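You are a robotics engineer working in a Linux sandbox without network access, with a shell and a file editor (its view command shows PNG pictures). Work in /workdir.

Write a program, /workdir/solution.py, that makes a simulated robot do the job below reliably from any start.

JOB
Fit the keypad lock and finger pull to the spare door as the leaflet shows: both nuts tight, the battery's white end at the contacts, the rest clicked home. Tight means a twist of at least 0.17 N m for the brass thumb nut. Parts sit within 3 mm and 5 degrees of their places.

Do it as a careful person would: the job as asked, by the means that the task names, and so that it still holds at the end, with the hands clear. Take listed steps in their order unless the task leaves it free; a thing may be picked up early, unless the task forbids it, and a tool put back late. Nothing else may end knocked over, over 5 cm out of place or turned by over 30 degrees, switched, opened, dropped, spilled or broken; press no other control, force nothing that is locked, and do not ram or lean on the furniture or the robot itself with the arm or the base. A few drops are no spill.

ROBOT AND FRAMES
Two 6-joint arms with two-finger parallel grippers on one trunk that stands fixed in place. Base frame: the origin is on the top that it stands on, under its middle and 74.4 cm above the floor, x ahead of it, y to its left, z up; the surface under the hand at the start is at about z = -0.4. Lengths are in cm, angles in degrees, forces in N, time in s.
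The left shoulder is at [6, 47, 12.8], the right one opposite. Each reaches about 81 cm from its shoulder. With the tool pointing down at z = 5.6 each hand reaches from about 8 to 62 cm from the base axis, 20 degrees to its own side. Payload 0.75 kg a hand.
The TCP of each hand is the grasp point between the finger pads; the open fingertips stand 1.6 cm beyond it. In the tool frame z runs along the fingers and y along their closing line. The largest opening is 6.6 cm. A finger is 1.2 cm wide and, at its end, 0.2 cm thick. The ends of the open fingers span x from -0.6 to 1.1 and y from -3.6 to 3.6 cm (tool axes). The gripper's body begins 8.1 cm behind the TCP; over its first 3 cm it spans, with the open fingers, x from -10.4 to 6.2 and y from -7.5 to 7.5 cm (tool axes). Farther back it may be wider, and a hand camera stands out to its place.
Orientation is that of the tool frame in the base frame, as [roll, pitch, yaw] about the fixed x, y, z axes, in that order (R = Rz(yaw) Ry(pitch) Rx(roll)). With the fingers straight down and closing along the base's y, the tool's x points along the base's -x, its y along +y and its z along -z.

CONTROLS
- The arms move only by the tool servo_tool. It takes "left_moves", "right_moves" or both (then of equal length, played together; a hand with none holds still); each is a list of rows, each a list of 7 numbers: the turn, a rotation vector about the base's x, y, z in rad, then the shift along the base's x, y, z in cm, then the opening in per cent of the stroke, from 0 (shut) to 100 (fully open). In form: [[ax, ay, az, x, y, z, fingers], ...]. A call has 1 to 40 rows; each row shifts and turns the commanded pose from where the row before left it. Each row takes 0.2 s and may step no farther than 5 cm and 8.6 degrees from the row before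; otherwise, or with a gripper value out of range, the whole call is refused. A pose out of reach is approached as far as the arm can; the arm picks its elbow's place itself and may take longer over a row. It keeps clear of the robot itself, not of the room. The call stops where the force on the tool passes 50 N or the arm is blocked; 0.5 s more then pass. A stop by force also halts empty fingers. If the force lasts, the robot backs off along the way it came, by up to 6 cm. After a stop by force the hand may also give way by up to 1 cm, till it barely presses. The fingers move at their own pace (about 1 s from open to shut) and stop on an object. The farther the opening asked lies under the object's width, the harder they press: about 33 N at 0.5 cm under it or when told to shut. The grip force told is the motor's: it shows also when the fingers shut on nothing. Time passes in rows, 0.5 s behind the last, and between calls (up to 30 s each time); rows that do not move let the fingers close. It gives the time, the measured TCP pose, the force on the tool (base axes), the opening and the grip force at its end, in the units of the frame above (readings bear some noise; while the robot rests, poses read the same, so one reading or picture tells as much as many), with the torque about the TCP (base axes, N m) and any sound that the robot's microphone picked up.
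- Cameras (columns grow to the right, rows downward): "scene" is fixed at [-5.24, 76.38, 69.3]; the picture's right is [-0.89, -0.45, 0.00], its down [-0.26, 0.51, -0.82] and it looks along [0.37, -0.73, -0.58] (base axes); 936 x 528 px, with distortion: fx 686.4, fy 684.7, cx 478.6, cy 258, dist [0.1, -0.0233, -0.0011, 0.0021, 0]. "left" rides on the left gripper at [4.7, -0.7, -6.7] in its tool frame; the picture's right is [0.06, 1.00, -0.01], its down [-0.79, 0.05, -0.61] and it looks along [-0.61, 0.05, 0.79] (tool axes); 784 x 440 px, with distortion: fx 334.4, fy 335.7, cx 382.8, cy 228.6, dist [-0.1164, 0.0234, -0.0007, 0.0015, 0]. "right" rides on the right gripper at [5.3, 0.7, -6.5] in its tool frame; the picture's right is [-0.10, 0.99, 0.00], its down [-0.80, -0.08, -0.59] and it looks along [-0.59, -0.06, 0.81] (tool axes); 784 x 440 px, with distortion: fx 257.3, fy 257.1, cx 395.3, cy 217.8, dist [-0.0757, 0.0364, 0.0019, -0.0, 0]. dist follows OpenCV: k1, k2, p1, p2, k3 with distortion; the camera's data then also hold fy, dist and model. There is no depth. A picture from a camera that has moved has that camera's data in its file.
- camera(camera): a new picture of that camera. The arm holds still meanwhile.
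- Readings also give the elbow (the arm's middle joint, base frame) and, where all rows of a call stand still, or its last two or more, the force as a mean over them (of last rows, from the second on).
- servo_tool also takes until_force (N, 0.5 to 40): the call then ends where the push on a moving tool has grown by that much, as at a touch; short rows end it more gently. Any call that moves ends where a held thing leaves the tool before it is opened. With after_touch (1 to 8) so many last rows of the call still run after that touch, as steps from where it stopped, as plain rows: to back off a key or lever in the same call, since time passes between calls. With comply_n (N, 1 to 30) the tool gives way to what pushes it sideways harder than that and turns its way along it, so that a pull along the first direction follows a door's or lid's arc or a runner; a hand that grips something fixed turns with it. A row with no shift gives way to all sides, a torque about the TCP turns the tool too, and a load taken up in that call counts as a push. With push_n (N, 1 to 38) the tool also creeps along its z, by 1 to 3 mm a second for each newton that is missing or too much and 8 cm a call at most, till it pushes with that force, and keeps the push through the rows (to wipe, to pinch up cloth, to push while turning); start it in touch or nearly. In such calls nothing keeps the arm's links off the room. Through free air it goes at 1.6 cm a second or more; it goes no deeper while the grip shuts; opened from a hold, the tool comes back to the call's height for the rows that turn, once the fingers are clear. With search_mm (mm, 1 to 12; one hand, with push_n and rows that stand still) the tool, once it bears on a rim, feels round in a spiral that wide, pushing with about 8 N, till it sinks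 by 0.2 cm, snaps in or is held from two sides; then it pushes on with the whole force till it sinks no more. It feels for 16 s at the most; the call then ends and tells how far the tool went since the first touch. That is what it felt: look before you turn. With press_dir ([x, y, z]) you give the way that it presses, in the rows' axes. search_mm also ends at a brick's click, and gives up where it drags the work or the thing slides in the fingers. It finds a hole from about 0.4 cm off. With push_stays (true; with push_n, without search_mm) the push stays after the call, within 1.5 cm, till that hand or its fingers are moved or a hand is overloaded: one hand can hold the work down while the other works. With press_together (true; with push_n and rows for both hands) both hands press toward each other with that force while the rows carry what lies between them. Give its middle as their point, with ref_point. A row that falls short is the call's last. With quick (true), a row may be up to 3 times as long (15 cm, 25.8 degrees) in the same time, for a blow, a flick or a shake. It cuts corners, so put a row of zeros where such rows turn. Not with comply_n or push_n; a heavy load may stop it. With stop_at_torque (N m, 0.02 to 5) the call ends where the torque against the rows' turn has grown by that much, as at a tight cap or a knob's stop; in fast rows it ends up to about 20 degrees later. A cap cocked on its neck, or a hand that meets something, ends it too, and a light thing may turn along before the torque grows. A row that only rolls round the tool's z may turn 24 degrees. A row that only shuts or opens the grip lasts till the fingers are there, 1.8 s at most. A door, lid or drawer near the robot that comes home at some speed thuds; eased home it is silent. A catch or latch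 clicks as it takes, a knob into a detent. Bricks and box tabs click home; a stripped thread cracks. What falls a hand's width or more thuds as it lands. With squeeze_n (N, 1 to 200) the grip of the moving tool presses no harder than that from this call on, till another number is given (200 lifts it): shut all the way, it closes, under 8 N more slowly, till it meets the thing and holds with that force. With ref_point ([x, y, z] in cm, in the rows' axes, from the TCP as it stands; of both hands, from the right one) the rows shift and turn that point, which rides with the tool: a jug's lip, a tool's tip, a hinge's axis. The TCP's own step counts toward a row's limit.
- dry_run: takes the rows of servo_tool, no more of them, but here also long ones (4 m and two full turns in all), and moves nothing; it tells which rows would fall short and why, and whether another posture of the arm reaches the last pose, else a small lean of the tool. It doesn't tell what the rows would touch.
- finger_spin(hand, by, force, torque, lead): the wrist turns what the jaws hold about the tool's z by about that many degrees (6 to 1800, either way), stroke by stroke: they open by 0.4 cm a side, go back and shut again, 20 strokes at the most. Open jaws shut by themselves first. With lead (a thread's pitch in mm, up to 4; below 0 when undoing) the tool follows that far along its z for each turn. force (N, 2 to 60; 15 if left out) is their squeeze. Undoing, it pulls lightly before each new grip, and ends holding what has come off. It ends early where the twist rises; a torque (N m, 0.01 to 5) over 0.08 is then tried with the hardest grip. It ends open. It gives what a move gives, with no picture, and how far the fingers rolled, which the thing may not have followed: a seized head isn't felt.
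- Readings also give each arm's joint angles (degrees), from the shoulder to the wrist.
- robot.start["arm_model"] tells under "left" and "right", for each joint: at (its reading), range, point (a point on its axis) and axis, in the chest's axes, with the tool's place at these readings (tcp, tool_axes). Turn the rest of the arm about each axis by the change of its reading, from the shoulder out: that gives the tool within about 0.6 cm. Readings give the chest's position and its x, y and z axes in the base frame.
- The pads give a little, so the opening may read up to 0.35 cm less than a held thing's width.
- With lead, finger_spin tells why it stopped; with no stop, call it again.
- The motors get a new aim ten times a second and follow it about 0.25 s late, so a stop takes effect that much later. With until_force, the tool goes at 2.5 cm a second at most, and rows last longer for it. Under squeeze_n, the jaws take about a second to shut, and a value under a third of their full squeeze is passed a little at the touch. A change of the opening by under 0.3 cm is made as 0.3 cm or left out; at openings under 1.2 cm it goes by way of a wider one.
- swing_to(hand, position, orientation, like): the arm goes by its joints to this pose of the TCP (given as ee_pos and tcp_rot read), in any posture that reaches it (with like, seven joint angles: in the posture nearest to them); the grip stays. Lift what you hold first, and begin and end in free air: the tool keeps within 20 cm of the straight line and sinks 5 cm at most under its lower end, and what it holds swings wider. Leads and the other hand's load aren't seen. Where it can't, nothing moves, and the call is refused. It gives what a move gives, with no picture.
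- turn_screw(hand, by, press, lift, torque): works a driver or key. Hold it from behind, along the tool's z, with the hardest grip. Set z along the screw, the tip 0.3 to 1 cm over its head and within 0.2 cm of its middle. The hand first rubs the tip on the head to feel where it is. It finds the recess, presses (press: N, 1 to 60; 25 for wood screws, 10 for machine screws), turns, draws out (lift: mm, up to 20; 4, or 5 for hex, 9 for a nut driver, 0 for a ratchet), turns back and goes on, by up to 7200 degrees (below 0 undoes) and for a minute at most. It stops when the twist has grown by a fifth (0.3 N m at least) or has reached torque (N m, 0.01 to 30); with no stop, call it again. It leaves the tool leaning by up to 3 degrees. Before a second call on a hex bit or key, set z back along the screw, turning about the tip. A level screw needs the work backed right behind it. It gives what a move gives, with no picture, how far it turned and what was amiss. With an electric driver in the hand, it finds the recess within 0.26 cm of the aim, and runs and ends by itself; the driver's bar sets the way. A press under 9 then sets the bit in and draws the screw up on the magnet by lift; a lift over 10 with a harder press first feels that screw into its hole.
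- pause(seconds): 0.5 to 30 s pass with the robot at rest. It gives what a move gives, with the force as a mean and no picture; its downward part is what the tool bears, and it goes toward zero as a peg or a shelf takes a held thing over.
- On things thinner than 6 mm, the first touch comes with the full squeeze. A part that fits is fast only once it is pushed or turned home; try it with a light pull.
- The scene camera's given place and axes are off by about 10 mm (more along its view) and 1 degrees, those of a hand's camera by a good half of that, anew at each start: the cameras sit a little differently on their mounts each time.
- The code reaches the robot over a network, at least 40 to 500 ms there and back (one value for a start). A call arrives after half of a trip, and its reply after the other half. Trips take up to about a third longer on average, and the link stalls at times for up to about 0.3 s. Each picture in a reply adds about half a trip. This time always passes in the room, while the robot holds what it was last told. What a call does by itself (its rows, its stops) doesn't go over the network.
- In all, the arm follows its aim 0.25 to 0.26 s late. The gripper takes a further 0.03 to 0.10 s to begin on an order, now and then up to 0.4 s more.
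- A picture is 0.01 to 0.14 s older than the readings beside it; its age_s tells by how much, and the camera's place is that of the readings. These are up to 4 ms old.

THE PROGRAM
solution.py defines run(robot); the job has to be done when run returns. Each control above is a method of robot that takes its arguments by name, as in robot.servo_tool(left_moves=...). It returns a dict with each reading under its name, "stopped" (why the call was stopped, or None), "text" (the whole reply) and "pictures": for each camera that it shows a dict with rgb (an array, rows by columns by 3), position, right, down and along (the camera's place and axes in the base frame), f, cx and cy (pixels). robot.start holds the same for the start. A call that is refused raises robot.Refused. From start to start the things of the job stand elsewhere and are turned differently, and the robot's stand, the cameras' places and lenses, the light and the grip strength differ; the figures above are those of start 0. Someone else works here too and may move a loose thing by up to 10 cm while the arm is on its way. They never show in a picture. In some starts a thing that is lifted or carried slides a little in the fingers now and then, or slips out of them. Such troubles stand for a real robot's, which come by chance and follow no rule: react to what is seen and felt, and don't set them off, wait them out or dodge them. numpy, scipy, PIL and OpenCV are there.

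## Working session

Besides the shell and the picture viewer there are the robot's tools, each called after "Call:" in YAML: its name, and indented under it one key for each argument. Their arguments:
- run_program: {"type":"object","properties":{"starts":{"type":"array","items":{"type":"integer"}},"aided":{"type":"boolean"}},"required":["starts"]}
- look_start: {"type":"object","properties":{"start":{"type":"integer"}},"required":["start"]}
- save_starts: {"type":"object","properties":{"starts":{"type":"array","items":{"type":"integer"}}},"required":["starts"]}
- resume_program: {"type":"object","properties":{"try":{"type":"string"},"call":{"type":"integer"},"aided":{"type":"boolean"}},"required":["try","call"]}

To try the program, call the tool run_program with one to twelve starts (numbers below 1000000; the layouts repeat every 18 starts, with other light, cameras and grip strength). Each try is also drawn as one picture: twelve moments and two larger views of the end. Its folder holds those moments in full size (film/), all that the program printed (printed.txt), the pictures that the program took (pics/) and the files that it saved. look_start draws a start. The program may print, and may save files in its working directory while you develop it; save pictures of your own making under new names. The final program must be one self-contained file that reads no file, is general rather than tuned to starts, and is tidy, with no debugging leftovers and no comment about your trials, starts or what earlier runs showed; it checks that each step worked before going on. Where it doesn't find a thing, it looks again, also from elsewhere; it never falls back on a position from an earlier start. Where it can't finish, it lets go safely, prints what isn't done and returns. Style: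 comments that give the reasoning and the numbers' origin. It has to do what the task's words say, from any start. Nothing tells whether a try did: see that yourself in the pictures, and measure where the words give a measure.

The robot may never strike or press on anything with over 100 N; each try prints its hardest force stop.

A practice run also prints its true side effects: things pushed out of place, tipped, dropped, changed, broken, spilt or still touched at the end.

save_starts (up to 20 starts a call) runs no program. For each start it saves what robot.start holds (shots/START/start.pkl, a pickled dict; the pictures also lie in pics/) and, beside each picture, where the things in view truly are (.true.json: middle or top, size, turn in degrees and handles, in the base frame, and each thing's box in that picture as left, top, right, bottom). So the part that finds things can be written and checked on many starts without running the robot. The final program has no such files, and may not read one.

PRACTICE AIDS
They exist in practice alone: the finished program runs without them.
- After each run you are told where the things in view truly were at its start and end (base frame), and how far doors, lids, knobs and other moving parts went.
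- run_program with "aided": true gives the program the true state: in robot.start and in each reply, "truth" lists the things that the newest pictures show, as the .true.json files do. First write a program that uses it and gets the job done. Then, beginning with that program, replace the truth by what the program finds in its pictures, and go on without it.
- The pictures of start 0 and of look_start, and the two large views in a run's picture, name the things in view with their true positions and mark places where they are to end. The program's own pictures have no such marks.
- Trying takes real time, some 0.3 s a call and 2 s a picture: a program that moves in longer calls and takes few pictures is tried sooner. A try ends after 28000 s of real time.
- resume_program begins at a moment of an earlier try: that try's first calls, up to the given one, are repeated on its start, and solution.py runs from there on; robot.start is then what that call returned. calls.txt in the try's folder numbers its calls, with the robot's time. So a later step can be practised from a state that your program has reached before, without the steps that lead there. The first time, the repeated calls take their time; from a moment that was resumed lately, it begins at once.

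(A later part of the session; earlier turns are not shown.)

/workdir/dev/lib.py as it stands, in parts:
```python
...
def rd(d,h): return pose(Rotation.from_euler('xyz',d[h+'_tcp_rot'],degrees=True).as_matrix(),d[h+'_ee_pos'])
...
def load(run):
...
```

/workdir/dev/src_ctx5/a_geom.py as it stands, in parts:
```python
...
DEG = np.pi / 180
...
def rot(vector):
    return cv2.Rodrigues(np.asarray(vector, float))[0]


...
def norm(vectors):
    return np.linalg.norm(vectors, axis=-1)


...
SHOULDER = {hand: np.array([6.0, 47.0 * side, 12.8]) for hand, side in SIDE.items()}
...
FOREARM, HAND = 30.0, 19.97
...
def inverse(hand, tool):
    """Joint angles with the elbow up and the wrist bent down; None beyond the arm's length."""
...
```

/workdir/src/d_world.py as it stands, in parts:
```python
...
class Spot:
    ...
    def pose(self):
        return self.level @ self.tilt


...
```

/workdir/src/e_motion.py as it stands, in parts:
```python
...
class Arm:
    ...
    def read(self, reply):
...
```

```bash
cd /workdir && cat src/h_job.py
```

```text
# ------------------------------------------------------------------------------------------
# The job, in the leaflet's order.
# ------------------------------------------------------------------------------------------


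class Seat(NamedTuple):
    """Where a part goes. Heights are those of the part above its final place."""
    parent: Spot
    local: np.ndarray  # the part's final pose on the parent
    mouth: float  # the height at which a part that is off to one side is stopped
    clear: float  # the height from which it is free to move sideways
    rest: float = 0  # the height down to which the fingers can bring it
    thumb: tuple = None  # if it clicks home: a point on it where a fingertip may press

    @property
    def pose(self):
        return self.parent.pose @ self.local


PLAY = 0.08  # about half of what the lead-ins of the kit's parts take up
# The aims of successive tries, round where the seat is seen.
NUDGES = 0.13 * np.array([(0, 0), (0, 0), (1, 0), (-1, 0), (0, 1), (0, -1), (0, 0), (2, 0), (-2, 0)])
PUSHES = (10, 17, 24, 30, 35, 40)  # N; a catch takes 32 at most, and the arm stops at 50
SWING = 38 * DEG  # to each side; farther round, a finger meets the spindle or the contacts
TIGHT = 0.17  # N m, as the job asks


class Job(Hands):
    def __init__(self, robot):
        super().__init__(robot)
        self.stand_home = None  # where the key's stand belongs, while it is away from there
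        self.tried = []  # the tool's poses in the grasps so far; a new try should differ

    def attempt(self, step, *arguments):
        """Does a step, and after a setback backs off and does it anew."""
        for tries in range(8):
            try:
                return step(*arguments)
            except Setback as setback:
                why = str(setback)
                print(f"Trying again: {why}.")
                LOG("  !!", why)  # dev
                self.back_off(keep=tries % 2 == 0)
        raise Impasse(why)

    def back_off(self, keep=False):
        """Lifts both hands clear. A part that is not to be kept in hand is set down on the door."""
        for arm in self.arms.values():
            try:
                arm.relax()
                if not arm.held and arm.width > arm.opening + 0.2:
                    self.let_go(arm)
                arm.rise(min(arm.tool[2, 3] + 4, self.world.bench.pose[2, 3] + 18), 0.5)
                if arm.held and not keep:
                    self.put(arm, *self.relay(arm))
            except Setback as why:
                print(f"While backing off, {why}.")
                LOG("  !!! backing off", why)  # dev

    def choose(self, spot, goals):
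        """The spot, arm and grasp to take a thing with, and whether they bring it to a goal."""
        room, choices = Room(self.world, [spot] + self.mates(spot.shape)), []
        in_stand = spot.shape is KEY and tilt_of(spot.pose) < 20 * DEG
        for arm, grasp in product(self.arms.values(), grasps(spot.shape, spot.pose)):
            cost = grasp_cost(room, arm.hand, spot.shape, spot.pose, grasp)
            if cost < np.inf:
                there = min(strain(arm.hand, at(z=4) @ T @ grasp.tool) for T in goals)
                direct = grasp.fits and there < np.inf
                detour = 20 if spot.parent is self.world.door else 7
                cost += there + grasp.cost if direct else detour
                cost += 3 * sum(miss(T, [1] * 3, 10 * DEG, spot.pose @ grasp.tool) < 1 for T in self.tried)
                if direct or not in_stand:
                    choices.append((cost, arm, grasp, direct))
        for _, arm, grasp, direct in sorted(choices, key=lambda choice: choice[0])[:60]:
            slide = self.slide_for(arm, spot, grasp)
            if slide is not None and arm.can_reach(spot.pose @ grasp.tool):
                return spot, arm, grasp, direct
        if not in_stand:
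            self.lose(spot, "cannot be got from where it lies")
        # The key cannot stand by itself, so it changes hands together with its stand.
        return *self.choose(self.locate(STAND), [self.world.door.pose @ at(-12)])[:3], False

    def slide_for(self, arm, spot, grasp):
        """The way out from under the door; if need be, one that nudges other parts of the kit."""
        if spot.parent is self.world.door or spot.shape is KEY and tilt_of(spot.pose) < 1:
            return []
        for nudged in ([], self.loose(NUT, KNOB, BATTERY), self.loose(NUT, KNOB, BATTERY, COVER, PLATE)):
            room = Room(self.world, [spot] + self.mates(spot.shape) + nudged)
            slide = way_out(room, arm.hand, spot.shape, spot.pose, grasp)
            if slide is not None:
                return slide
        return None

    def relay(self, arm):
        """A free place for the held thing, at best on the door where both arms reach: (parent, pose)."""
        world, room, choices = self.world, Room(self.world), []
        lying = righted(arm.held, arm.grip)
        points = place(lying, shape_points(arm.held))
        around = np.vstack([points + np.c_[unit(points[:, :2]), np.full(len(points), 0.8)],
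                            np.c_[disc(7), np.full(24, 0.8)],
                            off_floor(place(lying @ inv(arm.grip), hand_points(arm.width)) - 2 * UP, 0)])
        places = [(world.door, x, y) for x in (-14, -12, -10) for y in range(-16, 10, 2)]
        places += [(world.door, x, -10) for x in (-6, -3, 0)]
        places += [(world.bench, x, y * SIDE[arm.hand]) for x in (30, 35, 40) for y in range(24, 48, 4)]
        for (parent, x, y), turn in product(places, range(0, 360, 30)):
            local = at(x, y, 0, turn * DEG)
            T = parent.pose @ local @ lying
            cost = strain(arm.hand, at(z=3) @ T @ inv(arm.grip))
            cost += max(norm(T[:2, 3] - shoulder[:2]) for shoulder in SHOULDER.values()) / 2
            cost += 2 * T[0, 2] * (T[2, 2] < 0.5)  # a fallen thing's foot should point away
            if cost < np.inf and place(local, points)[:, 0].min() > -16.5 + 2.5 * (T[2, 2] < 0.99):
                cost += 200 * max(0, 0.3 - room.gap(place(parent.pose @ local, around)))
                choices.append((cost, parent, T))
        return min(choices, key=lambda choice: choice[0])[1:]

    def fetch(self, shape, goals):
        """Ends with the thing lifted, in a hand that can bring it to one of these poses."""
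        for arm in self.arms.values():
            if arm.held is shape and arm.fits:
                return arm
            if arm.held:
                self.put(arm, *self.relay(arm))
        for _ in range(8):
            spot, arm, grasp, arm.fits = self.choose(self.locate(shape), goals)
            LOG(" fetch", spot.shape.name, arm.hand, arm.fits, spot.pose[:3, 3], TW(grasp.tool @ DOWN))  # dev
            if self.pick_up(arm, spot, grasp):
                if arm.fits:
                    return arm
                self.put(arm, *self.relay(arm))
        raise Setback(f"the {shape.name} could not be brought within reach")

    def pick_up(self, arm, spot, grasp):
        """Lifts a thing. False if it turns out to lie otherwise, or was only dragged clear."""
        world, shape, was = self.world, spot.shape, spot.pose
        self.make_way_for(arm)
        arm.opening = STROKE
        view = self.lookout(arm, was @ grasp.tool, 7 + 0.65 * radius_of(shape))
        spot = self.spot_again(view, spot, 2.5) or self.spot_again(view, spot, 13) or self.lose(spot)
        room = Room(world, [spot] + self.mates(shape))
        slide = self.slide_for(arm, spot, grasp)
        if (miss(was, [1.5] * 3, 15 * DEG, spot.pose) > 1 or slide is None
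                or grasp_cost(room, arm.hand, shape, spot.pose, grasp)
                > grasp_cost(room, arm.hand, shape, was, grasp) + 3):
            return False
        self.tried.append(spot.pose @ grasp.tool)
        self.take(arm, spot, grasp)
        if shape is STAND and self.stand_home is None:
            self.stand_home = spot.level
        if slide:
            start = arm.tool
            arm.send([arm.reading] + [forward(arm.hand, arm.joints(move @ start))[0] for move in slide])
            LOG("   slid", len(slide) / 2, TW(inv(slide[-1] @ start) @ arm.tool), arm.force)  # dev
            if not grasp.width or norm((slide[-1] @ start - arm.tool)[:3, 3]) > 1.2:
                dragged = arm.tool @ inv(start) @ spot.pose
                self.note(shape, spot.parent, at(*dragged[:2, 3], was[2, 3], yaw_of(dragged)) @ spot.tilt)
                arm.relax()
                self.let_go(arm, grasp.opening - arm.width)
                return False
        arm.rise(arm.tool[2, 3] + 2, 0.5)
        return True

    def fit(self, shape, seat):
        """Brings a part to its seat, presses it home if it clicks, and sees that it sits there."""
        LOG("==", shape.name)  # dev
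        turns = np.arange(0, 359, shape.period / DEG) if shape.period else (0, 180, -25, 25, 155, 205)
        seats = [seat._replace(local=seat.local @ at(yaw=turn * DEG)) for turn in turns]
        arm = self.fetch(shape, [each.pose for each in seats])
        seat = min(seats, key=lambda each: strain(arm.hand, at(z=4) @ each.pose @ inv(arm.grip))
                   + 3 * abs(each.local[0, 1]))
        self.world.heard = ""
        self.lower_into(arm, seat)
        if seat.thumb and not seat.rest:
            self.push_home(arm, arm.grip[:3, 3])
        arm.relax()
        self.let_go(arm)
        for presses in range(4):
            clicked = "snap" in self.world.heard
            spot = self.inspect(arm, shape, seat, clicked)
            # A part that is seen to be down after two full pushes is home, though no click was heard.
            if clicked or not seat.thumb or presses > 1 and spot.value[2] < spot.guess[2] + 0.1:
                return spot
            arm = self.attempt(self.press_on, spot.pose @ at(*seat.thumb))
            self.world.remove(self.fitted.pop())
        self.lose(spot)

    def lower_into(self, arm, seat):
        """Lowers the held part lightly, time and again, until it passes the mouth of its seat."""
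        def offset():
            return (inv(seat.pose) @ arm.tool @ arm.grip)[:3, 3]

        def peck(aim):
            hover = seat.pose @ at(*aim, seat.clear + 0.45)
            turn = np.minimum(2 * DEG, np.array([1, 0.15, PLAY]) / radius_of(arm.held))

            def miss_of(tool):
                return miss(hover, [PLAY, PLAY, 0.3], turn, tool @ arm.grip)

            for _ in range(3):
                arm.settle(hover @ inv(arm.grip), miss_of, 4)
                self.look(arm)
                if miss_of(arm.tool) < 1.4:
                    break
            above = offset()
            LOG("   above", aim, TW(inv(seat.pose) @ arm.tool @ arm.grip), arm.force)  # dev
            arm.sink(above[2] - seat.mouth, seat.mouth - seat.rest + 0.1)
            strays.append(np.clip(offset() - above, -0.15, 0.15)[:2])
            self.look(arm)
            LOG("   down", TW(inv(seat.pose) @ arm.tool @ arm.grip), arm.force, TRUTH(arm.held, arm.tool @ arm.grip))  # dev

        def lift():
            arm.relax()
            arm.shift([0, 0, seat.clear + 1.2 - offset()[2]], 0.3)

        self.travel(arm, at(z=seat.clear + 2.5) @ seat.pose @ inv(arm.grip))
        self.look(arm)
        # Going down, the hand strays about 0.7 mm from its shoulder; each try tells how far here.
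        strays = [-0.07 * unit(place(inv(seat.pose), SHOULDER[arm.hand])[:2])]
        deep = seat.rest + 0.3 * (seat.mouth - seat.rest) + 0.15 * bool(seat.thumb)
        for tries, nudge in enumerate(NUDGES):
            if tries % 4 == 1 and radius_of(arm.held) < 3:
                # A small part's distance from the camera is seen poorly. Set down beside the mouth,
                # it is at a known height, and so at a known place on its line of sight.
                peck([0, 0.7])
                sight = (arm.tool @ (arm.grip - self.world.mounts[arm.hand]))[:3, 3]
                error = sight / sight[2] * np.clip(seat.mouth - offset()[2], -0.4, 0.4)
                mend = at(*error @ arm.tool[:3, :3])
                arm.grip, arm.first_grip, deep = mend @ arm.grip, mend @ arm.first_grip, seat.mouth - 0.24
                LOG("   gauge", error)  # dev
                lift()
            peck(nudge - np.mean(strays, axis=0))
            if "snap" in self.world.heard or offset()[2] < deep and norm(offset()[:2]) < 0.45:
                return
            lift()
        raise Setback(f"the {arm.held.name} does not go into its seat")

    def push_home(self, arm, point):
        """Presses ever harder on this point of the tool, until the catch is heard."""
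        for force in PUSHES:
            if ("snap" in self.world.heard or norm(arm.force) > 41
                    or arm.press(point, [[0, 0, 4 - force]] + [[0, 0, -force]] * 4)):
                break
        LOG("   pushed", arm.force, self.world.heard)  # dev

    def reach_onto(self, T, opening, swing=0):
        """Brings a hand's fingertips down to T, leaning outward only as far as its reach asks."""
        choices = []
        for arm, turn, lean in product(self.arms.values(), (0, np.pi), range(0, 15, 2)):
            axis = unit(np.cross(T[:3, 3] - SHOULDER[arm.hand], UP))
            tool = (pose(rot(axis * lean * DEG) @ T[:3, :3], T[:3, 3]) @ at(yaw=turn) @ DOWN
                    @ at(-PAD_X, 0, -TIP))
            cost = max(strain(arm.hand, tool @ at(z=-2.2, yaw=side * swing)) for side in (-1, 1))
            choices.append((cost + lean, arm, tool))
        _, arm, tool = min(choices, key=lambda choice: choice[0])
        self.make_way_for(arm)
        arm.set_fingers(opening)
        self.travel(arm, tool @ at(z=-4))
        hover = tool @ at(z=-2.2)
        arm.settle(hover, partial(miss, hover, [0.2, 0.15, 0.4], 2 * DEG), 5)
        arm.shift(tool[:3, 2] * (inv(arm.tool) @ tool)[2, 3], 0.35)
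        return arm, tool

    def press_on(self, T):
        arm, _ = self.reach_onto(at(z=-0.2) @ T, 0)
        self.push_home(arm, [0.35, 0, TIP])
        arm.relax()
        arm.rise(arm.tool[2, 3] + 4, 0.5)
        return arm

    def inspect(self, arm, shape, seat, clicked):
        """Measures a part on its seat from two sides. One that does not sit there is sought anew."""
        world = self.world
        spot = world.add(shape, seat.parent, seat.pose @ at(z=0.6 * (shape is NUT)), (0.1, 0.1, 0.2, 0.03))
        self.fitted.append(spot)
        self.make_way_for(arm)
        tool = at(*spot.pose[:2, 3], spot.pose[2, 3] + shape.face, yaw_of(arm.tool @ DOWN)) @ DOWN
        arm.opening = STROKE
        views = [self.lookout(arm, tool @ at(yaw=turn * DEG * SIDE[arm.hand]), distance)
                 for distance, turn in ((7, 0), (10, 45))]
        share = max(world.sight(view, spot).share for view in views)
        LOG("  seated", shape.name, share, spot.value - spot.guess, TRUTH(shape, spot.pose))  # dev
        if not clicked and (share < 0.6 or norm((spot.value - spot.guess)[:3]) > 0.5):
            self.lose(self.fitted.pop())
        return spot

    def tighten(self, nut):
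        """Runs a nut down in short strokes with a light grip, then draws it tight with a hard one."""
        opening = 4.2  # a finger that brushed the nut on the way back would undo the stroke
        arm, tool = self.reach_onto(nut.parent.pose @ at(*nut.value[:2], Plate.TOP + 0.65), opening, SWING)
        axis = arm.reading[:3, 2]  # one for all strokes, or the aim would come to lean
        frictions, stiff, tight = [], False, False
        for stroke in range(50):
            # The joints creep with every stroke, so the way back also brings the hand into line.
            drift = place(tool, [PAD_X, 0, 0]) - place(arm.tool, [PAD_X / 2, 0, 0])
            start = -SWING / 4 if stiff else -SWING
            arm.turn(axis * (start - yaw_of(inv(tool) @ arm.tool)), 0.25 * drift * (abs(drift) > 0.1))
            frictions.append(abs(arm.twist))
            arm.set_fingers(0, squeeze_n=200 if stiff else 16)
            if abs(arm.width - 2.4) > 0.3:
                break
            if stiff:
                stiff, tight = False, self.draw_tight(arm, axis, np.median(frictions))
            else:
                arm.turn(axis * (SWING - yaw_of(inv(tool) @ arm.tool)), stop_at_torque=0.5)
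                # The thread takes some 29 strokes; after that the pads may be slipping unfelt.
                stiff = arm.twist > np.median(frictions) + 0.08 or stroke > 31
            if stroke % 12 == 0 or stiff: LOG("   stroke", stroke, TW(inv(tool) @ arm.tool), arm.force, arm.width, arm.twist)  # dev
            if tight:
                break
            arm.set_fingers(opening, squeeze_n=200)
        arm.set_fingers(opening, squeeze_n=200)
        self.let_go(arm, 0)
        if not tight:
            raise Setback("the thumb nut did not come tight")

    def draw_tight(self, arm, axis, friction):
        """Keeps the wrist wound up against the nut. True if that takes the torque that is asked.

        The pads creep, so part of the twist is gone by the time that it is read: each step winds
        up by as much as has proved needed to keep one and a half times the torque.
        """
        twists, wind = [0] * 6, TIGHT
        for step in range(40):
            arm.turn(axis * wind * 100 / STIFFNESS[5])
            twists.append(arm.twist - friction)
            wind = np.clip(wind + 0.4 * (1.5 * TIGHT - twists[-1]), 0.02, 0.6)
            lasting = np.mean(twists[-6:])
            if lasting > TIGHT + 0.035 or step > 12 and lasting < 0.1:  # tight, or still turning
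                break
        LOG("   twist", np.array(twists[6:]), friction, wind)  # dev
        return lasting > TIGHT + 0.035  # over twice the noise of that mean

    def return_stand(self):
        if self.stand_home is not None:
            LOG("== return stand")  # dev
            self.put(self.fetch(STAND, [self.stand_home]), self.world.bench, self.stand_home)
            self.stand_home = None

    def assemble(self):
        """Does the leaflet's steps, and yields after each."""
        self.attempt(self.survey)
        for shape in KIT:  # nothing is begun while a part is missing
            self.attempt(self.locate, shape)
        door = self.world.door
        fit = partial(self.attempt, self.fit)
        # The fingertips meet the door before the pull is down, so it is pressed in afterwards.
        yield fit(PULL, Seat(door, at(z=-1.55), 1.55, 1.55, 0.6, thumb=(0, 0, 0.45)))
        plate = fit(PLATE, Seat(door, at(0, Door.LOCK_Y), Door.STUD_TOP, Door.STUD_TOP))
        yield plate
        for x in (-Door.STUD_X, Door.STUD_X):
            # A nut drops over the stud's plain tip and rests on the thread, 0.6 cm up.
            nut = fit(NUT, Seat(plate, at(x, 0, Plate.TOP), 1.2, 1.2, 0.6))
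            yield self.attempt(self.tighten, nut)
        yield fit(BATTERY, Seat(plate, at(Plate.FRAME_X, 0, Plate.TOP), 0.6, 0.7, thumb=(0, 0, 1.75)))
        yield fit(COVER, Seat(plate, at(z=0.3), 0.7, 1.5, thumb=(-1, 0, Cover.TOP)))
        knob = fit(KNOB, Seat(plate, at(Plate.SPINDLE_X, 0, 3.35), 1.05, 1.05, thumb=(0, 0.6, 2.5)))
        yield knob
        yield fit(KEY, Seat(knob, at(z=1.45), 1.05, 1.2, thumb=(0, 0, 3.85)))
        yield self.attempt(self.return_stand)


STEPS = ("finger pull", "lock plate", "near nut", "far nut", "battery", "keypad cover", "knob", "key",
         "key stand back in its place")


def run(robot):
    job, done = Job(robot), 0
    try:
        for _ in job.assemble():
            done += 1
    except (Impasse, robot.Refused) as why:
        print(f"Stopping: {why}.")
        LOG("  !!!! stop", why)  # dev
    try:
        job.back_off()
        for arm in job.arms.values():
            job.park(arm)
    except (Setback, Impasse, robot.Refused) as why:
        print(f"The hands could not be parked: {why}.")
    print("Not done: " + ", ".join(STEPS[done:]) + "." if STEPS[done:] else "The lock and the pull are fitted.")
```

```bash
cd /workdir && cat dev/lg.sh; cat dev/lib.py; cat dev/build.py; ls runs | tail -14; for s in 18 24 27 34 44; do echo "--- $s"; grep -a -n '!!' runs/029_start$s/log.txt | cut -c1-150 | head -24; done
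```

```text
# lg.sh run from to [maxchars] : compact log between two patterns
sed -n "/$2/,/$3/p" /workdir/runs/$1/log.txt | grep -v "weak\|settle\|dry_run\|at grasp${X:+\\|$X}" | sed 's/ [0-9]*s\]/]/; s/  */ /g; s/\[ /[/g; s/ \]/]/g; s/\b0\././g; s/servo_tool//; s/; the commanded pose is now the measured one//' | cut -c1-${W:-150} | head -c ${4:-3000}
import os; os.environ["OPENBLAS_NUM_THREADS"]="1"
import glob,pickle,time,sys
for f in sorted(glob.glob('/workdir/src/[a-z]_*.py')): exec(compile(open(f).read(),f,'exec'))
np.set_printoptions(precision=2,suppress=True,linewidth=190)
def rd(d,h): return pose(Rotation.from_euler('xyz',d[h+'_tcp_rot'],degrees=True).as_matrix(),d[h+'_ee_pos'])
def mkview(p,d,h,name=''):
    T=rd(d,h); v=View(h,p,inverse(h,T),d[h+'_gripper_width']); U,_,W=np.linalg.svd(np.array([p['right'],p['down'],p['along']]).T)
    v.stated=inv(T)@pose(U@W,p['position']); v.name=name; v.tool=T; return v
def tru(l):
    o={}
    for t in l: o.setdefault(t['name'].split()[-1],[]).append(at(*t['centre'][:2],t['foot_top_z'][0],(t['yaw']+90)*DEG))
    return o
def load(run):
    log=pickle.load(open(run+'/log.pkl','rb')); fs=sorted(glob.glob(run+'/pics/*.png'))[3:]; out=[]; last=log[0][2]; k=0
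    for n,a,d,c in log:
        if 't' in d: last=d
        if n=='camera':
            h=a['camera']; f=fs[k]; k+=1; assert h in f
            if h=='scene': continue
            v=mkview({**d['pictures'][h],'rgb':cv2.imread(f)[:,:,::-1]},last,h,f.split('/')[-1][:-4]); v.truth=tru(d.get('truth',[])); out.append(v)
    return out
def draw(v,T,rows,im=None,col=(0,255,0)):
    im=v.lens['rgb'][:,:,::-1].copy() if im is None else im
    for p in np.clip(v.project(place(T,rows[:,:3])),-1e4,1e4).round().astype(int): cv2.circle(im,tuple(p.tolist()),0,col,-1)
    return im
def crop(v,T,rows,size=300,txt=''):
    u=v.project(place(T,rows[:,:3])); ok=v.shows(u); w=u[ok] if ok.any() else np.array([[0,0],[783,439]]); c=(w.min(0)+w.max(0))/2; s=-size/((w.max(0)-w.min(0)).max()+24)
    im=cv2.warpAffine(v.lens['rgb'][:,:,::-1].copy(),np.array([[s,0,size/2-s*c[0]],[0,s,size/2-s*c[1]]]),(size,size),flags=2)
    ag=np.zeros(len(u),bool); ag[ok]=v.equations(T,rows,2)[1]
    for p,o,a in zip(u,ok,ag): cv2.circle(im,tuple(np.clip(((p-c)*s+size/2).round(),-1e4,1e4).astype(int).tolist()),1,(0,255,0) if a else (0,0,255) if o else (255,0,255),-1)
    cv2.putText(im,txt,(2,12),0,.45,(0,255,255)); return im
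def sheet(L,cols,out='dev/m.jpg'):
    L=list(L)
    while len(L)%cols: L.append(L[0]*0)
    cv2.imwrite(out,np.vstack([np.hstack(L[i:i+cols]) for i in range(0,len(L),cols)]))
SHN={type(s).__name__:s for s in (DOOR,PULL,PLATE,NUT,BATTERY,COVER,KNOB,KEY,STAND)}
def loadd(run,only=None):
    D=pickle.load(open(f'/workdir/runs/{run}/dev.pkl','rb')); out=[]
    fs=sorted(glob.glob(f'/workdir/runs/{run}/pics/*.png'),key=lambda f:int(f.split('/')[-1].split('_')[0]))[3:]
    for d,f in zip(D['views'],fs):
        if only is not None and d['n'] not in only: continue
        im=cv2.imread(f)
        if im is None: continue
        v=View(d['hand'],{**d['lens'],'rgb':im[:,:,::-1]},d['joints'],d['width'],[(SHN[s],g) for s,g in d['holding']]); v.d=d; v.n=d['n']; v.truth=tru(d['truth']); out.append(v)
        if 'mount' in d: v.blot_fingers(d['mount'])
    return out,D['log']
def LOG(*a): print(*['%.2f'%x if isinstance(x,float) else x for x in a])
def TW(T):
    t=to_twist(T); return f'{t[3:]} r{(t[:3]/DEG).round(1)}'
def TRUTH(*a): return ''
def offline(run):
    A,log=loadd(run); W=World(); import json
    for h in SIDE:
        vs=[v for v in A if v.hand==h]; p=vs[0].lens; st=inv(forward(h,vs[0].joints)[0])@pose(np.column_stack([p['right'],p['down'],p['along']]),p['position'])
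        W.mounts[h]=inv(find_mount([v for v in vs if v.width>1.5][:4],st).pose)
        for v in vs: v.blot_fingers(W.mounts[h])
    W.find_door(A[:14]); return W,A
class _D: pass
class FakeArm:
    def __init__(s,h): s.hand=h
    def can_reach(s,T): return True
def state(run,n=10**9):
    V=[v for v in pickle.load(open(f'/workdir/runs/{run}/dev.pkl','rb'))['views'] if v['n']<=n and 'present' in v]
    W=World(); J=Job.__new__(Job); J.world=W; J.fitted=[]; J.arms={h:FakeArm(h) for h in SIDE}; P=V[-1]['present']
    D=[T for s,T in P if s=='Door'][0]; W.bench.value[2]=D[2,3]-3.8; W.door=W.add(DOOR,W.bench,D)
    for s,T in P:
        if s!='Door':
            sp=W.add(SHN[s],W.bench if T[2,3]<D[2,3]-2 else W.door,T); l=place(inv(D),T[:3,3])
            if sp.parent is W.door and abs(l[0])<7.5 and -1<l[1]<9: J.fitted.append(sp)
    return J
def options(J,spot,k=8):
    room=Room(J.world,[spot]+J.mates(spot.shape)); c=sorted([(grasp_cost(room,h,spot.shape,spot.pose,g),i,h,g) for h in SIDE for i,g in enumerate(grasps(spot.shape,spot.pose))],key=lambda x:x[0])
    for cost,i,h,g in c[:k]:
        if cost<np.inf: print('  %.1f'%cost,h,TW(g.tool@DOWN),'w',g.width,'o %.1f'%g.opening,(lambda s:s and TW(inv(spot.pose)@s[-1]@spot.pose))(J.slide_for(J.arms[h],spot,g)))
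import glob,sys,re
s=''.join(open(f).read().rstrip('\n')+'\n\n\n' for f in sorted(glob.glob('/workdir/src/[a-z]_*.py')))
if len(sys.argv)>1 and sys.argv[1]=='final':
    s='\n'.join(l for l in s.split('\n') if not l.endswith('# dev')).rstrip('\n')+'\n'
else:
    for f in sys.argv[1:]: s+=open(f).read()+'\n'
    s+=open('/workdir/dev/hook.py').read()
open('/workdir/solution.py','w').write(s); compile(s,'solution.py','exec')
028_start33
028_start35
029_start18
029_start24
029_start27
029_start34
029_start35
029_start37
029_start39
029_start40
029_start41
029_start43
029_start44
029_start46
--- 18
14:[71 174s]   !! the right arm was stopped: stopped in row 1 (right hand): the arm was blocked; the commanded pose is now the measured one
23:[88 207s]   !! the finger pull is not under the hand
38:[124 278s]   !! the finger pull has slipped
43:[131 292s]   !! the right arm was stopped: out of reach
54:[152 344s]   !! the right arm was stopped on its way
63:[177 399s]   !! the right arm was stopped: out of reach
78:[212 493s]   !! the right arm was stopped on its way
96:[261 619s]   !! the right arm was stopped on its way
97:[265 625s]   !!!! stop the right arm was stopped on its way
--- 24
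59:[210 348s]   !! the thumb nut has slipped
127:[638 1155s]   !! the battery has slipped
136:[658 1191s]   !! the left arm was stopped on its way
145:[677 1226s]   !! the left arm was stopped on its way
154:[696 1263s]   !! the left arm was stopped on its way
162:[714 1295s]   !! the left arm was stopped on its way
170:[731 1329s]   !! the left arm was stopped on its way
178:[749 1361s]   !! the left arm was stopped on its way
187:[768 1397s]   !! the left arm was stopped on its way
188:[772 1402s]   !!!! stop the left arm was stopped on its way
--- 27
45:[278 670s]   !! the lock plate cannot be got from where it lies
76:[480 1276s]   !! the lock plate cannot be got from where it lies
82:[498 1356s]   !! the left arm was stopped on its way
90:[516 1402s]   !! the left arm was stopped on its way
96:[533 1447s]   !! the left arm was stopped on its way
102:[550 1496s]   !! the left arm was stopped on its way
129:[765 2115s]   !!!! stop the lock plate was not found
--- 34
16:[182 506s]   !! the right arm was stopped on its way
21:[186 511s]   !! the right arm was stopped on its way
135:[312 849s]   !! the finger pull is not under the hand
385:[518 1201s]   !! the finger pull does not go into its seat
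608:[701 1500s]   !! the finger pull is no longer where it was
749:[891 1989s]   !! the right arm was stopped: stopped in row 3 (right hand): the force on the tool passed its limit at 57 N (the readings are from a
883:[1070 2462s]   !! the right arm was stopped on its way
1029:[1264 2934s]   !!!! stop the finger pull was not found
--- 44
23:[91 181s]   !! the finger pull has slipped
73:[353 776s]   !! the finger pull has slipped
82:[466 1066s]   !! the right arm was stopped on its way
92:[579 1352s]   !! the right arm was stopped on its way
102:[690 1640s]   !! the right arm was stopped on its way
112:[802 1927s]   !! the right arm was stopped on its way
122:[913 2214s]   !! the right arm was stopped on its way
132:[1024 2502s]   !! the right arm was stopped on its way
133:[1027 2506s]   !!!! stop the right arm was stopped on its way
```

```bash
cd /workdir && cat src/a_geom.py | sed -n 1,144p
```

```text
import re
from functools import lru_cache, partial
from itertools import accumulate, product
from typing import NamedTuple

import cv2
import numpy as np
from scipy.linalg import block_diag
from scipy.ndimage import gaussian_filter1d
from scipy.spatial.transform import Rotation

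# ------------------------------------------------------------------------------------------
# Poses: 4 x 4 matrices in cm. A small change of pose is a twist (turn in rad, shift in cm).
# ------------------------------------------------------------------------------------------

DEG = np.pi / 180
UP = np.array([0.0, 0.0, 1.0])


def rot(vector):
    return cv2.Rodrigues(np.asarray(vector, float))[0]


def rotvec(matrix):
    return Rotation.from_matrix(matrix).as_rotvec()


def pose(rotation, position):
    out = np.eye(4)
    out[:3, :3], out[:3, 3] = rotation, position
    return out


def at(x=0.0, y=0.0, z=0.0, yaw=0.0):
    """A level pose."""
    c, s = np.cos(yaw), np.sin(yaw)
    return np.array([[c, -s, 0, x], [s, c, 0, y], [0, 0, 1, z], [0, 0, 0, 1.0]])


def inv(T):
    return pose(T[:3, :3].T, -T[:3, :3].T @ T[:3, 3])


def place(T, points):
    return np.asarray(points) @ T[:3, :3].T + T[:3, 3]


def yaw_of(T):
    return np.arctan2(T[1, 0], T[0, 0])


def tilt_of(T):
    return np.arccos(np.clip(T[2, 2], -1, 1))


def levelled(T):
    return at(*T[:3, 3], yaw_of(T))


def wrap(angle, period=2 * np.pi):
    return (angle + period / 2) % period - period / 2


def from_twist(twist):
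    return pose(rot(twist[:3]), twist[3:6])


def to_twist(T):
    return np.r_[rotvec(T[:3, :3]), T[:3, 3]]


def adjoint(T):
    """Takes a twist given in the frame T into the frame that T is given in."""
    out = np.zeros((6, 6))
    out[:3, :3] = out[3:, 3:] = T[:3, :3]
    x, y, z = T[:3, 3]
    out[3:, :3] = np.array([[0, -z, y], [z, 0, -x], [-y, x, 0]]) @ T[:3, :3]
    return out


def norm(vectors):
    return np.linalg.norm(vectors, axis=-1)


def unit(vectors):
    return vectors / np.maximum(norm(vectors), 1e-9)[..., None]


# ------------------------------------------------------------------------------------------
# The arm. The lengths are those of robot.start["arm_model"], with its fixed third joint left
# out: waist, shoulder, elbow, forearm roll, wrist pitch, wrist roll.
# ------------------------------------------------------------------------------------------

SIDE = {"left": 1, "right": -1}
SHOULDER = {hand: np.array([6.0, 47.0 * side, 12.8]) for hand, side in SIDE.items()}
UPPER_ARM = np.array([5.955, 0.0, 30.0])
FOREARM, HAND = 30.0, 19.97
JOINT_LOW = np.array([-175, -104, 2, -175, -105, -175]) * DEG
JOINT_HIGH = np.array([175, 70, 178, 175, 126, 175]) * DEG
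FLANGE_TO_TOOL = np.array([[0, 0, 1], [0, 1, 0], [-1, 0, 0.0]])
DOWN = pose(np.diag([-1.0, 1, -1]), [0, 0, 0])  # fingers down, the camera looking along +x


def forward(hand, q):
    """The tool's pose, the six joint axes and a point on each axis."""
    side = SIDE[hand]
    waist = rot([0, 0, -side * q[0]])
    upper = waist @ rot([0, q[1], 0])
    fore = upper @ rot([0, q[2] - np.pi / 2, 0]) @ rot([-side * q[3], 0, 0])
    flange = fore @ rot([0, q[4], 0]) @ rot([-side * q[5], 0, 0])
    shoulder = SHOULDER[hand]
    elbow = shoulder + upper @ UPPER_ARM
    wrist = elbow + FOREARM * fore[:, 0]
    axes = np.array([-side * UP, waist[:, 1], waist[:, 1],
                     -side * fore[:, 0], fore[:, 1], -side * flange[:, 0]])
    points = np.array([shoulder, shoulder, elbow, wrist, wrist, wrist])
    return pose(flange @ FLANGE_TO_TOOL, wrist + HAND * flange[:, 0]), axes, points


def jacobian(hand, q):
    """The tool's twist, in its own frame, for a turn of each joint."""
    tool, axes, points = forward(hand, q)
    R = tool[:3, :3]
    return np.hstack([axes @ R, np.cross(axes, tool[:3, 3] - points) @ R]).T


def inverse(hand, tool):
    """Joint angles with the elbow up and the wrist bent down; None beyond the arm's length."""
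    side = SIDE[hand]
    reach = tool[:3, 3] - HAND * tool[:3, 2] - SHOULDER[hand]
    upper, span = norm(UPPER_ARM), norm(reach)
    if not 1.0 < span < upper + FOREARM:
        return None
    heading = np.arctan2(reach[1], reach[0])
    crook = np.arctan2(UPPER_ARM[0], UPPER_ARM[2])
    shoulder = (np.arctan2(norm(reach[:2]), reach[2]) - crook
                - np.arccos((upper**2 + span**2 - FOREARM**2) / (2 * upper * span)))
    elbow = np.pi + crook - np.arccos((upper**2 + FOREARM**2 - span**2) / (2 * upper * FOREARM))
    fore = rot([0, 0, heading]) @ rot([0, shoulder + elbow - np.pi / 2, 0])
    M = fore.T @ tool[:3, :3] @ FLANGE_TO_TOOL.T
    return np.array([-side * heading, shoulder, elbow, -side * np.arctan2(M[1, 0], -M[2, 0]),
                     np.arccos(np.clip(M[0, 0], -1, 1)), -side * np.arctan2(M[0, 1], M[0, 2])])
```

```bash
cd /workdir && cat dev/calls.py; sed -n 127,146p runs/029_start24/log.txt | cut -c1-330; echo; sed -n 73,84p runs/029_start44/log.txt | cut -c1-330; echo; sed -n 76,84p runs/029_start27/log.txt | cut -c1-330;  echo; sed -n 8,56p runs/029_start18/log.txt | cut -c1-260
```

```text
import pickle,sys,numpy as np
np.set_printoptions(precision=2,suppress=True,linewidth=200)
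d=pickle.load(open(f'/workdir/runs/{sys.argv[1]}/dev.pkl','rb'))
for n,name,a,r in d['log']:
    if int(sys.argv[2])<=n<=int(sys.argv[3]) and name=='servo_tool':
        h='left' if 'left_moves' in a else 'right'; m=np.array(a[h+'_moves'])
        print(n,h[0],len(m),'cmd',m[:,3:6].sum(0),np.degrees(m[:,:3].sum(0)).round(1),'pos',r[h+'_ee_pos'],'F',r[h+'_wrist_force'],r[h+'_gripper_width'],*([r[h+'_joint angles']] if len(sys.argv)>4 else []),(r['stopped'] or '')[:50])
[638 1155s]   !! the battery has slipped
[643 1162s] == battery
[648 1166s]    weak finger pull 113 0.80
[652 1172s]    weak door 27 0.79
[653 1172s]       > dry_run {} left hand would fall short: row 3, 4, 5 (row 3: the arm is stretched; short by 1.3 cm and 9.0 degrees; another posture of the arm reaches the last pose)
[656 1177s]    weak thumb nut 13 0.72
[656 1177s]    search battery [51.33  9.31 -0.67] [(43, 90), (42, 90), (28, 16)]
[657 1177s]       > dry_run {} left hand would fall short: row 2, 3, 4, 5, 6, 7 (row 2: the arm is stretched; short by 0.6 cm and 4.0 degrees; no clear posture reaches the last pose from here; it does with the tool turned by [14.0, -26.0, 5.0] degrees about the base axes)
[658 1191s]       > servo_tool {} left hand out of reach, approached as far as the arm can: row 14 (row 14: the arm is stretched; short by 0.6 cm and 4.0 degrees)
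[658 1191s]   !! the left arm was stopped on its way
[662 1196s] == battery
[663 1196s]       > dry_run {} left hand would fall short: row 3, 4 (row 3: the arm is stretched; short by 0.9 cm and 14.0 degrees; another posture of the arm reaches the last pose)
[667 1202s]    weak finger pull 49 0.74
[667 1202s]    weak thumb nut 49 0.71
[672 1208s]       > dry_run {} left hand would fall short: row 3, 4 (row 3: the arm is stretched; short by 0.9 cm and 6.0 degrees; another posture of the arm reaches the last pose)
[675 1213s]    search battery [51.33  9.31 -0.66] [(47, 11), (46, 15), (44, 21), (36, 174)]
[676 1213s]       > dry_run {} left hand would fall short: row 3, 4, 5, 6, 7 (row 3: the arm is stretched; short by 1.7 cm and 12.0 degrees; no clear posture reaches the last pose from here; it does with the tool turned by [-5.0, -14.0, 4.0] degrees about the base axes)
[677 1226s]       > servo_tool {} left hand out of reach, approached as far as the arm can: row 17 (row 17: the arm is stretched; short by 1.1 cm and 7.0 degrees)
[677 1226s]   !! the left arm was stopped on its way
[681 1232s] == battery

[353 776s]   !! the finger pull has slipped
[357 782s] == finger pull
[371 805s]    search finger pull [23.9   1.4   3.75] [(71, 180), (46, 66), (46, 7), (45, 83), (43, 83), (41, 85)]
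[396 867s]    search finger pull [22.9   1.65  5.65] [(71, 180), (43, 65), (42, 63), (42, 0), (36, 14), (34, 15)]
[408 897s]    search finger pull [20.61 10.58  1.48] [(71, 180), (57, 180), (49, 69), (42, 27), (37, 17), (35, 25)]
[420 931s]    search finger pull [23.18  2.24  5.64] [(70, 180), (51, 66), (48, 5), (41, 65), (34, 9), (33, 9)]
[463 1046s]    search finger pull [22.29  2.89  5.29] [(71, 180), (46, 5), (38, 70), (37, 80), (36, 62), (34, 21)]
[465 1062s]    tight travel -0.99 13.00
[466 1066s]       > servo_tool {} right hand out of reach, approached as far as the arm can: row 18 (row 18: the arm would meet the robot's body; short by 3.5 cm and 2.0 degrees)
[466 1066s]   !! the right arm was stopped on its way
[469 1070s] == finger pull
[469 1070s]    tight travel -2.06 18.01

[480 1276s]   !! the lock plate cannot be got from where it lies
[483 1309s] == lock plate
[493 1323s]       > dry_run {} left hand would fall short: row 4 (row 4: the arm is stretched; short by 0.4 cm and 0.0 degrees; another posture of the arm reaches the last pose)
[496 1328s]    search lock plate [58.65 13.95  0.07] [(79, 90), (76, 90), (31, 20), (30, 21), (29, 22), (27, 18)]
[497 1328s]       > dry_run {} left hand would fall short: row 4, 5, 6, 7 (row 4: the arm is stretched; short by 0.8 cm and 4.0 degrees; another posture of the arm reaches the last pose)
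[498 1356s]       > servo_tool {} left hand out of reach, approached as far as the arm can: row 20 (row 20: the arm is stretched; short by 0.7 cm and 3.0 degrees)
[498 1356s]   !! the left arm was stopped on its way
[501 1361s] == lock plate
[502 1361s]       > dry_run {} left hand would fall short: row 1, 2, 3 (row 1: joint 3 at its end (1 is at the shoulder); short by 4.6 cm and 19.0 degrees; another posture of the arm reaches the last pose)

[63 125s] thumb nut 0.94 (array([ 44.7, -30.4]), 'truth-est [-1.   -0.2  -0.21] yaw 0.0 tilt 0')
[63 125s] knob 0.97 (array([ 22.4, -27.5]), 'truth-est [-1.    0.1  -0.21] yaw -0.2 tilt 0')
[63 125s] == finger pull
[64 125s]  fetch finger pull right True [ 65.46 -20.61  -0.19] [-0.54  0.    2.6 ] r[-37.4   0.  176.1]
[68 162s]    again finger pull [(167, 0.86), (167, 0.86), (29, 0.15), (27, 0.16), (29, 0.14)]
[71 174s]       > servo_tool {} stopped in row 1 (right hand): the arm was blocked; the commanded pose is now the measured one
[71 174s]   !! the right arm was stopped: stopped in row 1 (right hand): the arm was blocked; the commanded pose is now the measured one
[74 179s] == finger pull
[75 179s]       > dry_run {} right hand would fall short: row 3, 4, 5, 6, 7, 8 (row 3: the arm is stretched; short by 0.9 cm and 29.0 degrees; no clear posture reaches the last pose from here; it does with the tool turned by [5.0, -13.0, 5.0] degrees about the
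[75 179s]  fetch finger pull right True [ 65.18 -20.49  -0.3 ] [-0.26  0.    2.91] r[  0. -24.   0.]
[76 179s]       > dry_run {} right hand would fall short: row 2, 3, 4, 5 (row 2: the arm is stretched; short by 0.4 cm and 7.0 degrees; another posture of the arm reaches the last pose)
[77 189s]       > servo_tool {} stopped in row 39 (right hand): the arm was blocked; the commanded pose is now the measured one
[80 192s]    again finger pull [(131, 0.78), (153, 0.94), (34, 0.17), (23, 0.12), (21, 0.12)]
[86 206s]    settle 2 0.18
[88 207s]    hover 42 0.29 [-0.14 -0.04  0.44] r[ 0.1 -2.3 -0.5]
[88 207s]   !! the finger pull is not under the hand
[91 213s] == finger pull
[92 213s]  fetch finger pull right True [ 64.08 -20.13  -0.22] [-0.54  0.    2.6 ] r[-37.4   0.  176.1]
[96 220s]    again finger pull [(137, 0.7), (167, 0.86), (34, 0.2), (29, 0.16), (17, 0.1)]
[100 234s]    settle 2 0.96
[102 236s]    hover 140 0.90 [-0.45 -0.16  0.03] r[ 0.2 -0.1  0.1]
[104 242s]    settle 2 0.93
[106 244s]    hover 143 0.97 [ 0.32 -0.08 -0.06] r[ 0.1 -0.  -0.2]
[109 254s]    settle 3 0.98
[111 255s]    hover 142 0.97 [ 0.23 -0.07 -0.1 ] r[ 0.  -0.  -0.2]
[114 260s]    at grasp [-0.06  0.08  0.03] r[-0.3 -0.3 -0.2] [-12.8  -7.3  -0.7] truth-est [-0.97  0.01  0.17] yaw -0.4 tilt 0
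[115 262s]    shut 3.08 [-0.06  0.06 -0.03] r[-0.5 -0.4 -0.3] [-10.34  -5.8    0.42]
[117 263s]    grip 139 0.99 change [-0.24 -0.   -0.11] r[ 0.2 -0.   0.1]
[121 272s] DROP finger pull [56.29 -9.25  8.32]
[124 278s]    SLIP finger pull 3.08 0.00 [56.35 -9.45  8.35]
[124 278s]   !! the finger pull has slipped
[128 285s] == finger pull
[129 285s]       > dry_run {} right hand would fall short: row 3, 4, 5, 6, 7, 8 (row 3: the arm is stretched; short by 2.2 cm and 39.0 degrees; no clear posture reaches the last pose from here; it does with the tool turned by [10.0, -11.0, 2.0] degrees about t
[130 290s]       > servo_tool {} right hand out of reach, approached as far as the arm can: row 19 (row 19: the arm is stretched; short by 0.2 cm and 4.0 degrees)
[131 292s]       > servo_tool {} right hand out of reach, approached as far as the arm can: row 7 (row 7: the arm is stretched; short by 0.3 cm and 6.0 degrees)
[131 292s]   !! the right arm was stopped: out of reach
[135 298s] == finger pull
[137 302s]       > servo_tool {} stopped in row 12 (right hand): the arm was blocked; the commanded pose is now the measured one
[139 305s]       > pause {'seconds': 0.5} stopped (right hand): the arm was blocked; the commanded pose is now the measured one
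[140 305s]    weak door 33 0.46
[142 308s]       > servo_tool {} stopped in row 9 (right hand): the arm was blocked; the commanded pose is now the measured one
[145 312s]    weak door 23 0.40
[150 319s]    weak door 33 0.35
[150 319s]    search finger pull [56.35 -9.45  3.29] [(52, 160), (45, 159), (39, 80), (28, 90), (27, 64), (25, 118)]
[151 319s]       > dry_run {} right hand would fall short: row 2, 3, 4, 5 (row 2: the arm is stretched; short by 3.9 cm and 15.0 degrees; no clear posture reaches the last pose from here; it does with the tool turned by [29.0, 2.0, 8.0] degrees about the base 
[152 344s]       > servo_tool {} right hand out of reach, approached as far as the arm can: row 11 (row 11: the arm is stretched; short by 0.4 cm and 2.0 degrees)
[152 344s]   !! the right arm was stopped on its way
[154 347s] == finger pull
[159 352s]    weak door 35 0.49
```

```bash
cd /workdir && cat > dev/course.py <<'E'
exec(open('/workdir/dev/lib.py').read())
def show(run,n0):
    d=pickle.load(open(f'/workdir/runs/{run}/dev.pkl','rb')); last=None
    for n,name,a,r in d['log']:
        if n==n0:
            h='left' if 'left_moves' in a else 'right'; T=rd(last,h); print(run,n,'from',last[h+'_joint angles'],'to',r[h+'_joint angles'],r[h+'_ee_pos'],r['t']-last['t'])
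            for i,m in enumerate(a[h+'_moves']):
                T=pose(rot(m[:3])@T[:3,:3],T[:3,3]+m[3:6]); q=inverse(h,T)
                if i%3==2: print('  ',i+1,T[:3,3].round(1),q is not None and (q/DEG).round(),'span %.1f'%norm(T[:3,3]-HAND*T[:3,2]-SHOULDER[h]))
        if 't' in r and 'left_ee_pos' in r: last=r
for s in sys.argv[1:]: show(s.split(':')[0],int(s.split(':')[1]))
E
python dev/course.py 029_start24:658 029_start27:498 029_start18:130 029_start44:466; python dev/calls.py 029_start18 65 80 j
```

```text
029_start24 658 from [46.4, 59.6, 0.0, 17.0, -4.8, 104.4, 73.3] to [33.2, 57.7, 0.0, 13.0, 7.6, 110.3, 3.5] [51.85, 14.01, 13.89] 14.099999999999909
   3 [47.1  7.  10.1] [ 46.  56.  24.  -4. 101.  69.] span 60.2
   6 [48.1  8.2 10.5] [ 43.  55.  24.  -2. 101.  57.] span 60.2
   9 [49.6 10.2 11.3] [ 40.  54.  24.   0. 102.  38.] span 60.2
   12 [51.4 12.7 12.2] [ 36.  54.  24.   3. 103.  14.] span 60.2
   15 [53.1 15.5 13.2] [ 31.  53.  24.   7. 103. -11.] span 60.2
   18 [54.7 18.4 14.3] [ 27.  52.  24.  11. 104. -37.] span 60.2
   21 [55.8 21.  15.1] [ 23.  51.  25.  14. 104. -59.] span 60.1
   24 [56.6 23.  15.8] [ 20.  49.  27.  16. 103. -76.] span 60.0
   27 [57.  24.2 16.2] [ 18.  48.  28.  17. 103. -85.] span 59.9
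029_start27 498 from [55.1, 64.2, 0.0, 13.5, -32.1, 101.9, 82.6] to [21.4, 57.9, 0.0, 14.9, 5.4, 107.3, -33.7] [58.58, 24.43, 12.66] 27.700000000000045
   3 [48.2  5.9  9.9] [ 54.  59.  24. -31.  98.  81.] span 60.2
   6 [49.6  7.7 10.2] [ 51.  58.  24. -27.  98.  69.] span 60.2
   9 [51.6 10.6 10.8] [ 46.  56.  24. -22.  99.  51.] span 60.2
   12 [53.9 14.3 11.4] [ 39.  55.  24. -15. 100.  27.] span 60.2
   15 [56.  18.3 12.2] [ 32.  54.  24.  -7. 100.   2.] span 60.2
   18 [57.9 22.5 12.9] [ 25.  53.  24.   0. 101. -24.] span 60.2
   21 [59.6 26.4 13.6] [ 18.  52.  24.   8. 101. -47.] span 60.2
   24 [60.8 29.6 14.2] [ 13.  52.  25.  14. 101. -66.] span 60.1
   27 [61.3 32.  14.6] [  9.  50.  29.  18.  99. -80.] span 59.9
   30 [61.5 33.2 14.8] [  7.  49.  31.  20.  98. -87.] span 59.7
029_start18 130 from [43.3, 52.0, 0.0, 22.9, -19.7, 95.4, -134.4] to [44.1, 55.4, 0.0, 12.7, -17.3, 106.3, -57.0] [51.28, -11.05, 17.06] 5.099999999999966
   3 [ 53.7 -11.2  15.8] [  43.   51.   24.  -19.   95. -130.] span 60.2
   6 [ 53.4 -11.1  15.8] [  43.   51.   24.  -19.   95. -119.] span 60.2
   9 [ 52.8 -10.9  15.7] [  43.   51.   25.  -17.   95. -102.] span 60.1
   12 [ 52.1 -10.6  15.6] [ 44.  50.  27. -16.  96. -80.] span 60.0
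   15 [ 51.7 -10.5  15.5] [ 44.  49.  28. -15.  96. -67.] span 60.0
   18 [ 51.2 -10.4  15.5] [ 44.  49.  29. -14.  96. -54.] span 59.9
   21 [ 50.8 -10.3  15.4] [ 44.  48.  30. -13.  96. -41.] span 59.8
   24 [ 50.4 -10.2  15.4] [ 44.  47.  31. -12.  96. -28.] span 59.7
   27 [ 49.9 -10.   15.3] [ 44.  47.  32. -11.  96. -16.] span 59.6
   30 [49.2 -9.9 15.3] [ 44.  46.  34. -10.  96.   4.] span 59.4
   33 [48.5 -9.8 15.2] [44. 45. 35. -8. 95. 23.] span 59.3
   36 [48.  -9.7 15.1] [44. 44. 36. -7. 95. 36.] span 59.1
   39 [47.8 -9.6 15.1] [44. 44. 37. -7. 95. 43.] span 59.1
029_start44 466 from [20.8, -21.3, 0.0, 97.6, 1.5, 103.4, 23.1] to [101.0, 6.8, 0.0, 94.6, -7.2, 78.0, 75.5] [0.96, -8.14, 16.15] 4.5
   3 [ 28.3 -36.4  29.4] [ 25. -20.  98.   1. 102.  25.] span 44.1
   6 [ 28.1 -31.3  27.6] [ 35. -16.  98.   0.  98.  33.] span 44.0
   9 [ 25.4 -23.5  24.8] [ 52. -11.  98.  -2.  92.  43.] span 44.0
   12 [ 18.5 -15.1  21.6] [71. -4. 97. -4. 86. 56.] span 44.4
   15 [ 8.1 -9.3 18.3] [90.  3. 95. -6. 81. 68.] span 45.1
   18 [-2.7 -7.6 15.6] [106.   9.  93.  -7.  77.  79.] span 45.7
   21 [-10.4  -8.3  13.7] [117.  12.  92.  -8.  74.  86.] span 46.2
   24 [-13.1  -8.9  13. ] [121.  14.  91.  -9.  73.  88.] span 46.4
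66 r 20 cmd [ 34.68   5.43 -17.89] [ 4.6 -9.7 84.5] pos [58.25, -24.49, 11.24] F [-12.3, -4.5, -3.1] 6.6 [21.7, 44.8, 0.0, 42.9, 4.6, 87.9, -18.1] 
69 r 28 cmd [ 4.39  4.49 -5.82] [-38.1 -10.7 115.8] pos [63.0, -20.58, 5.27] F [-2.9, -2.1, 1.5] 4.81 [30.2, 66.9, 0.0, 13.5, -17.1, 90.5, -131.0] 
70 r 11 cmd [ 0.21  0.36 -1.21] [-0.4 -3.  -0.1] pos [62.62, -19.37, 8.27] F [37.6, 22.9, 24.5] 4.81 [31.4, 67.6, 0.0, 6.4, -17.3, 94.0, -131.4] 
71 r 11 cmd [-1.72 -1.69 -4.5 ] [-0.9  0.1  0.6] pos [62.41, -19.86, 6.52] F [-1.4, -0.9, -1.6] 4.81 [31.1, 67.6, 0.0, 9.6, -17.3, 93.4, -131.5] stopped in row 1 (right hand): the arm was blocked
72 l 2 cmd [0. 0. 0.] [0. 0. 0.] pos [28.01, 37.77, 30.5] F [0.1, 0.2, 0.0] 0.0 [21.5, -20.9, 0.0, 96.4, 1.6, 104.7, 22.5] 
73 r 2 cmd [0. 0. 0.] [0. 0. 0.] pos [62.32, -19.71, 6.53] F [-1.0, -1.2, -1.0] 4.81 [31.3, 67.6, 0.0, 9.6, -17.3, 93.4, -131.4] 
74 r 10 cmd [-1.05 -0.64  4.8 ] [0. 0. 0.] pos [61.41, -20.32, 11.22] F [0.7, 0.2, -4.8] 4.81 [31.2, 62.3, 0.0, 11.0, -17.3, 96.9, -132.5] 
77 r 40 cmd [-4.55  2.71 -0.59] [  50.6  -28.3 -171. ] pos [55.94, -18.18, 8.54] F [0.6, 1.0, -0.4] 6.6 [35.5, 65.8, 0.0, 8.8, -17.1, 108.6, 45.6] stopped in row 39 (right hand): the arm was blocke
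78 r 3 cmd [0.92 0.58 2.1 ] [  7.1 -10.1  -3.5] pos [56.53, -18.05, 6.73] F [20.6, 15.0, 3.9] 6.6 [35.3, 67.6, 0.0, 8.6, -16.9, 106.6, 50.0] 
```

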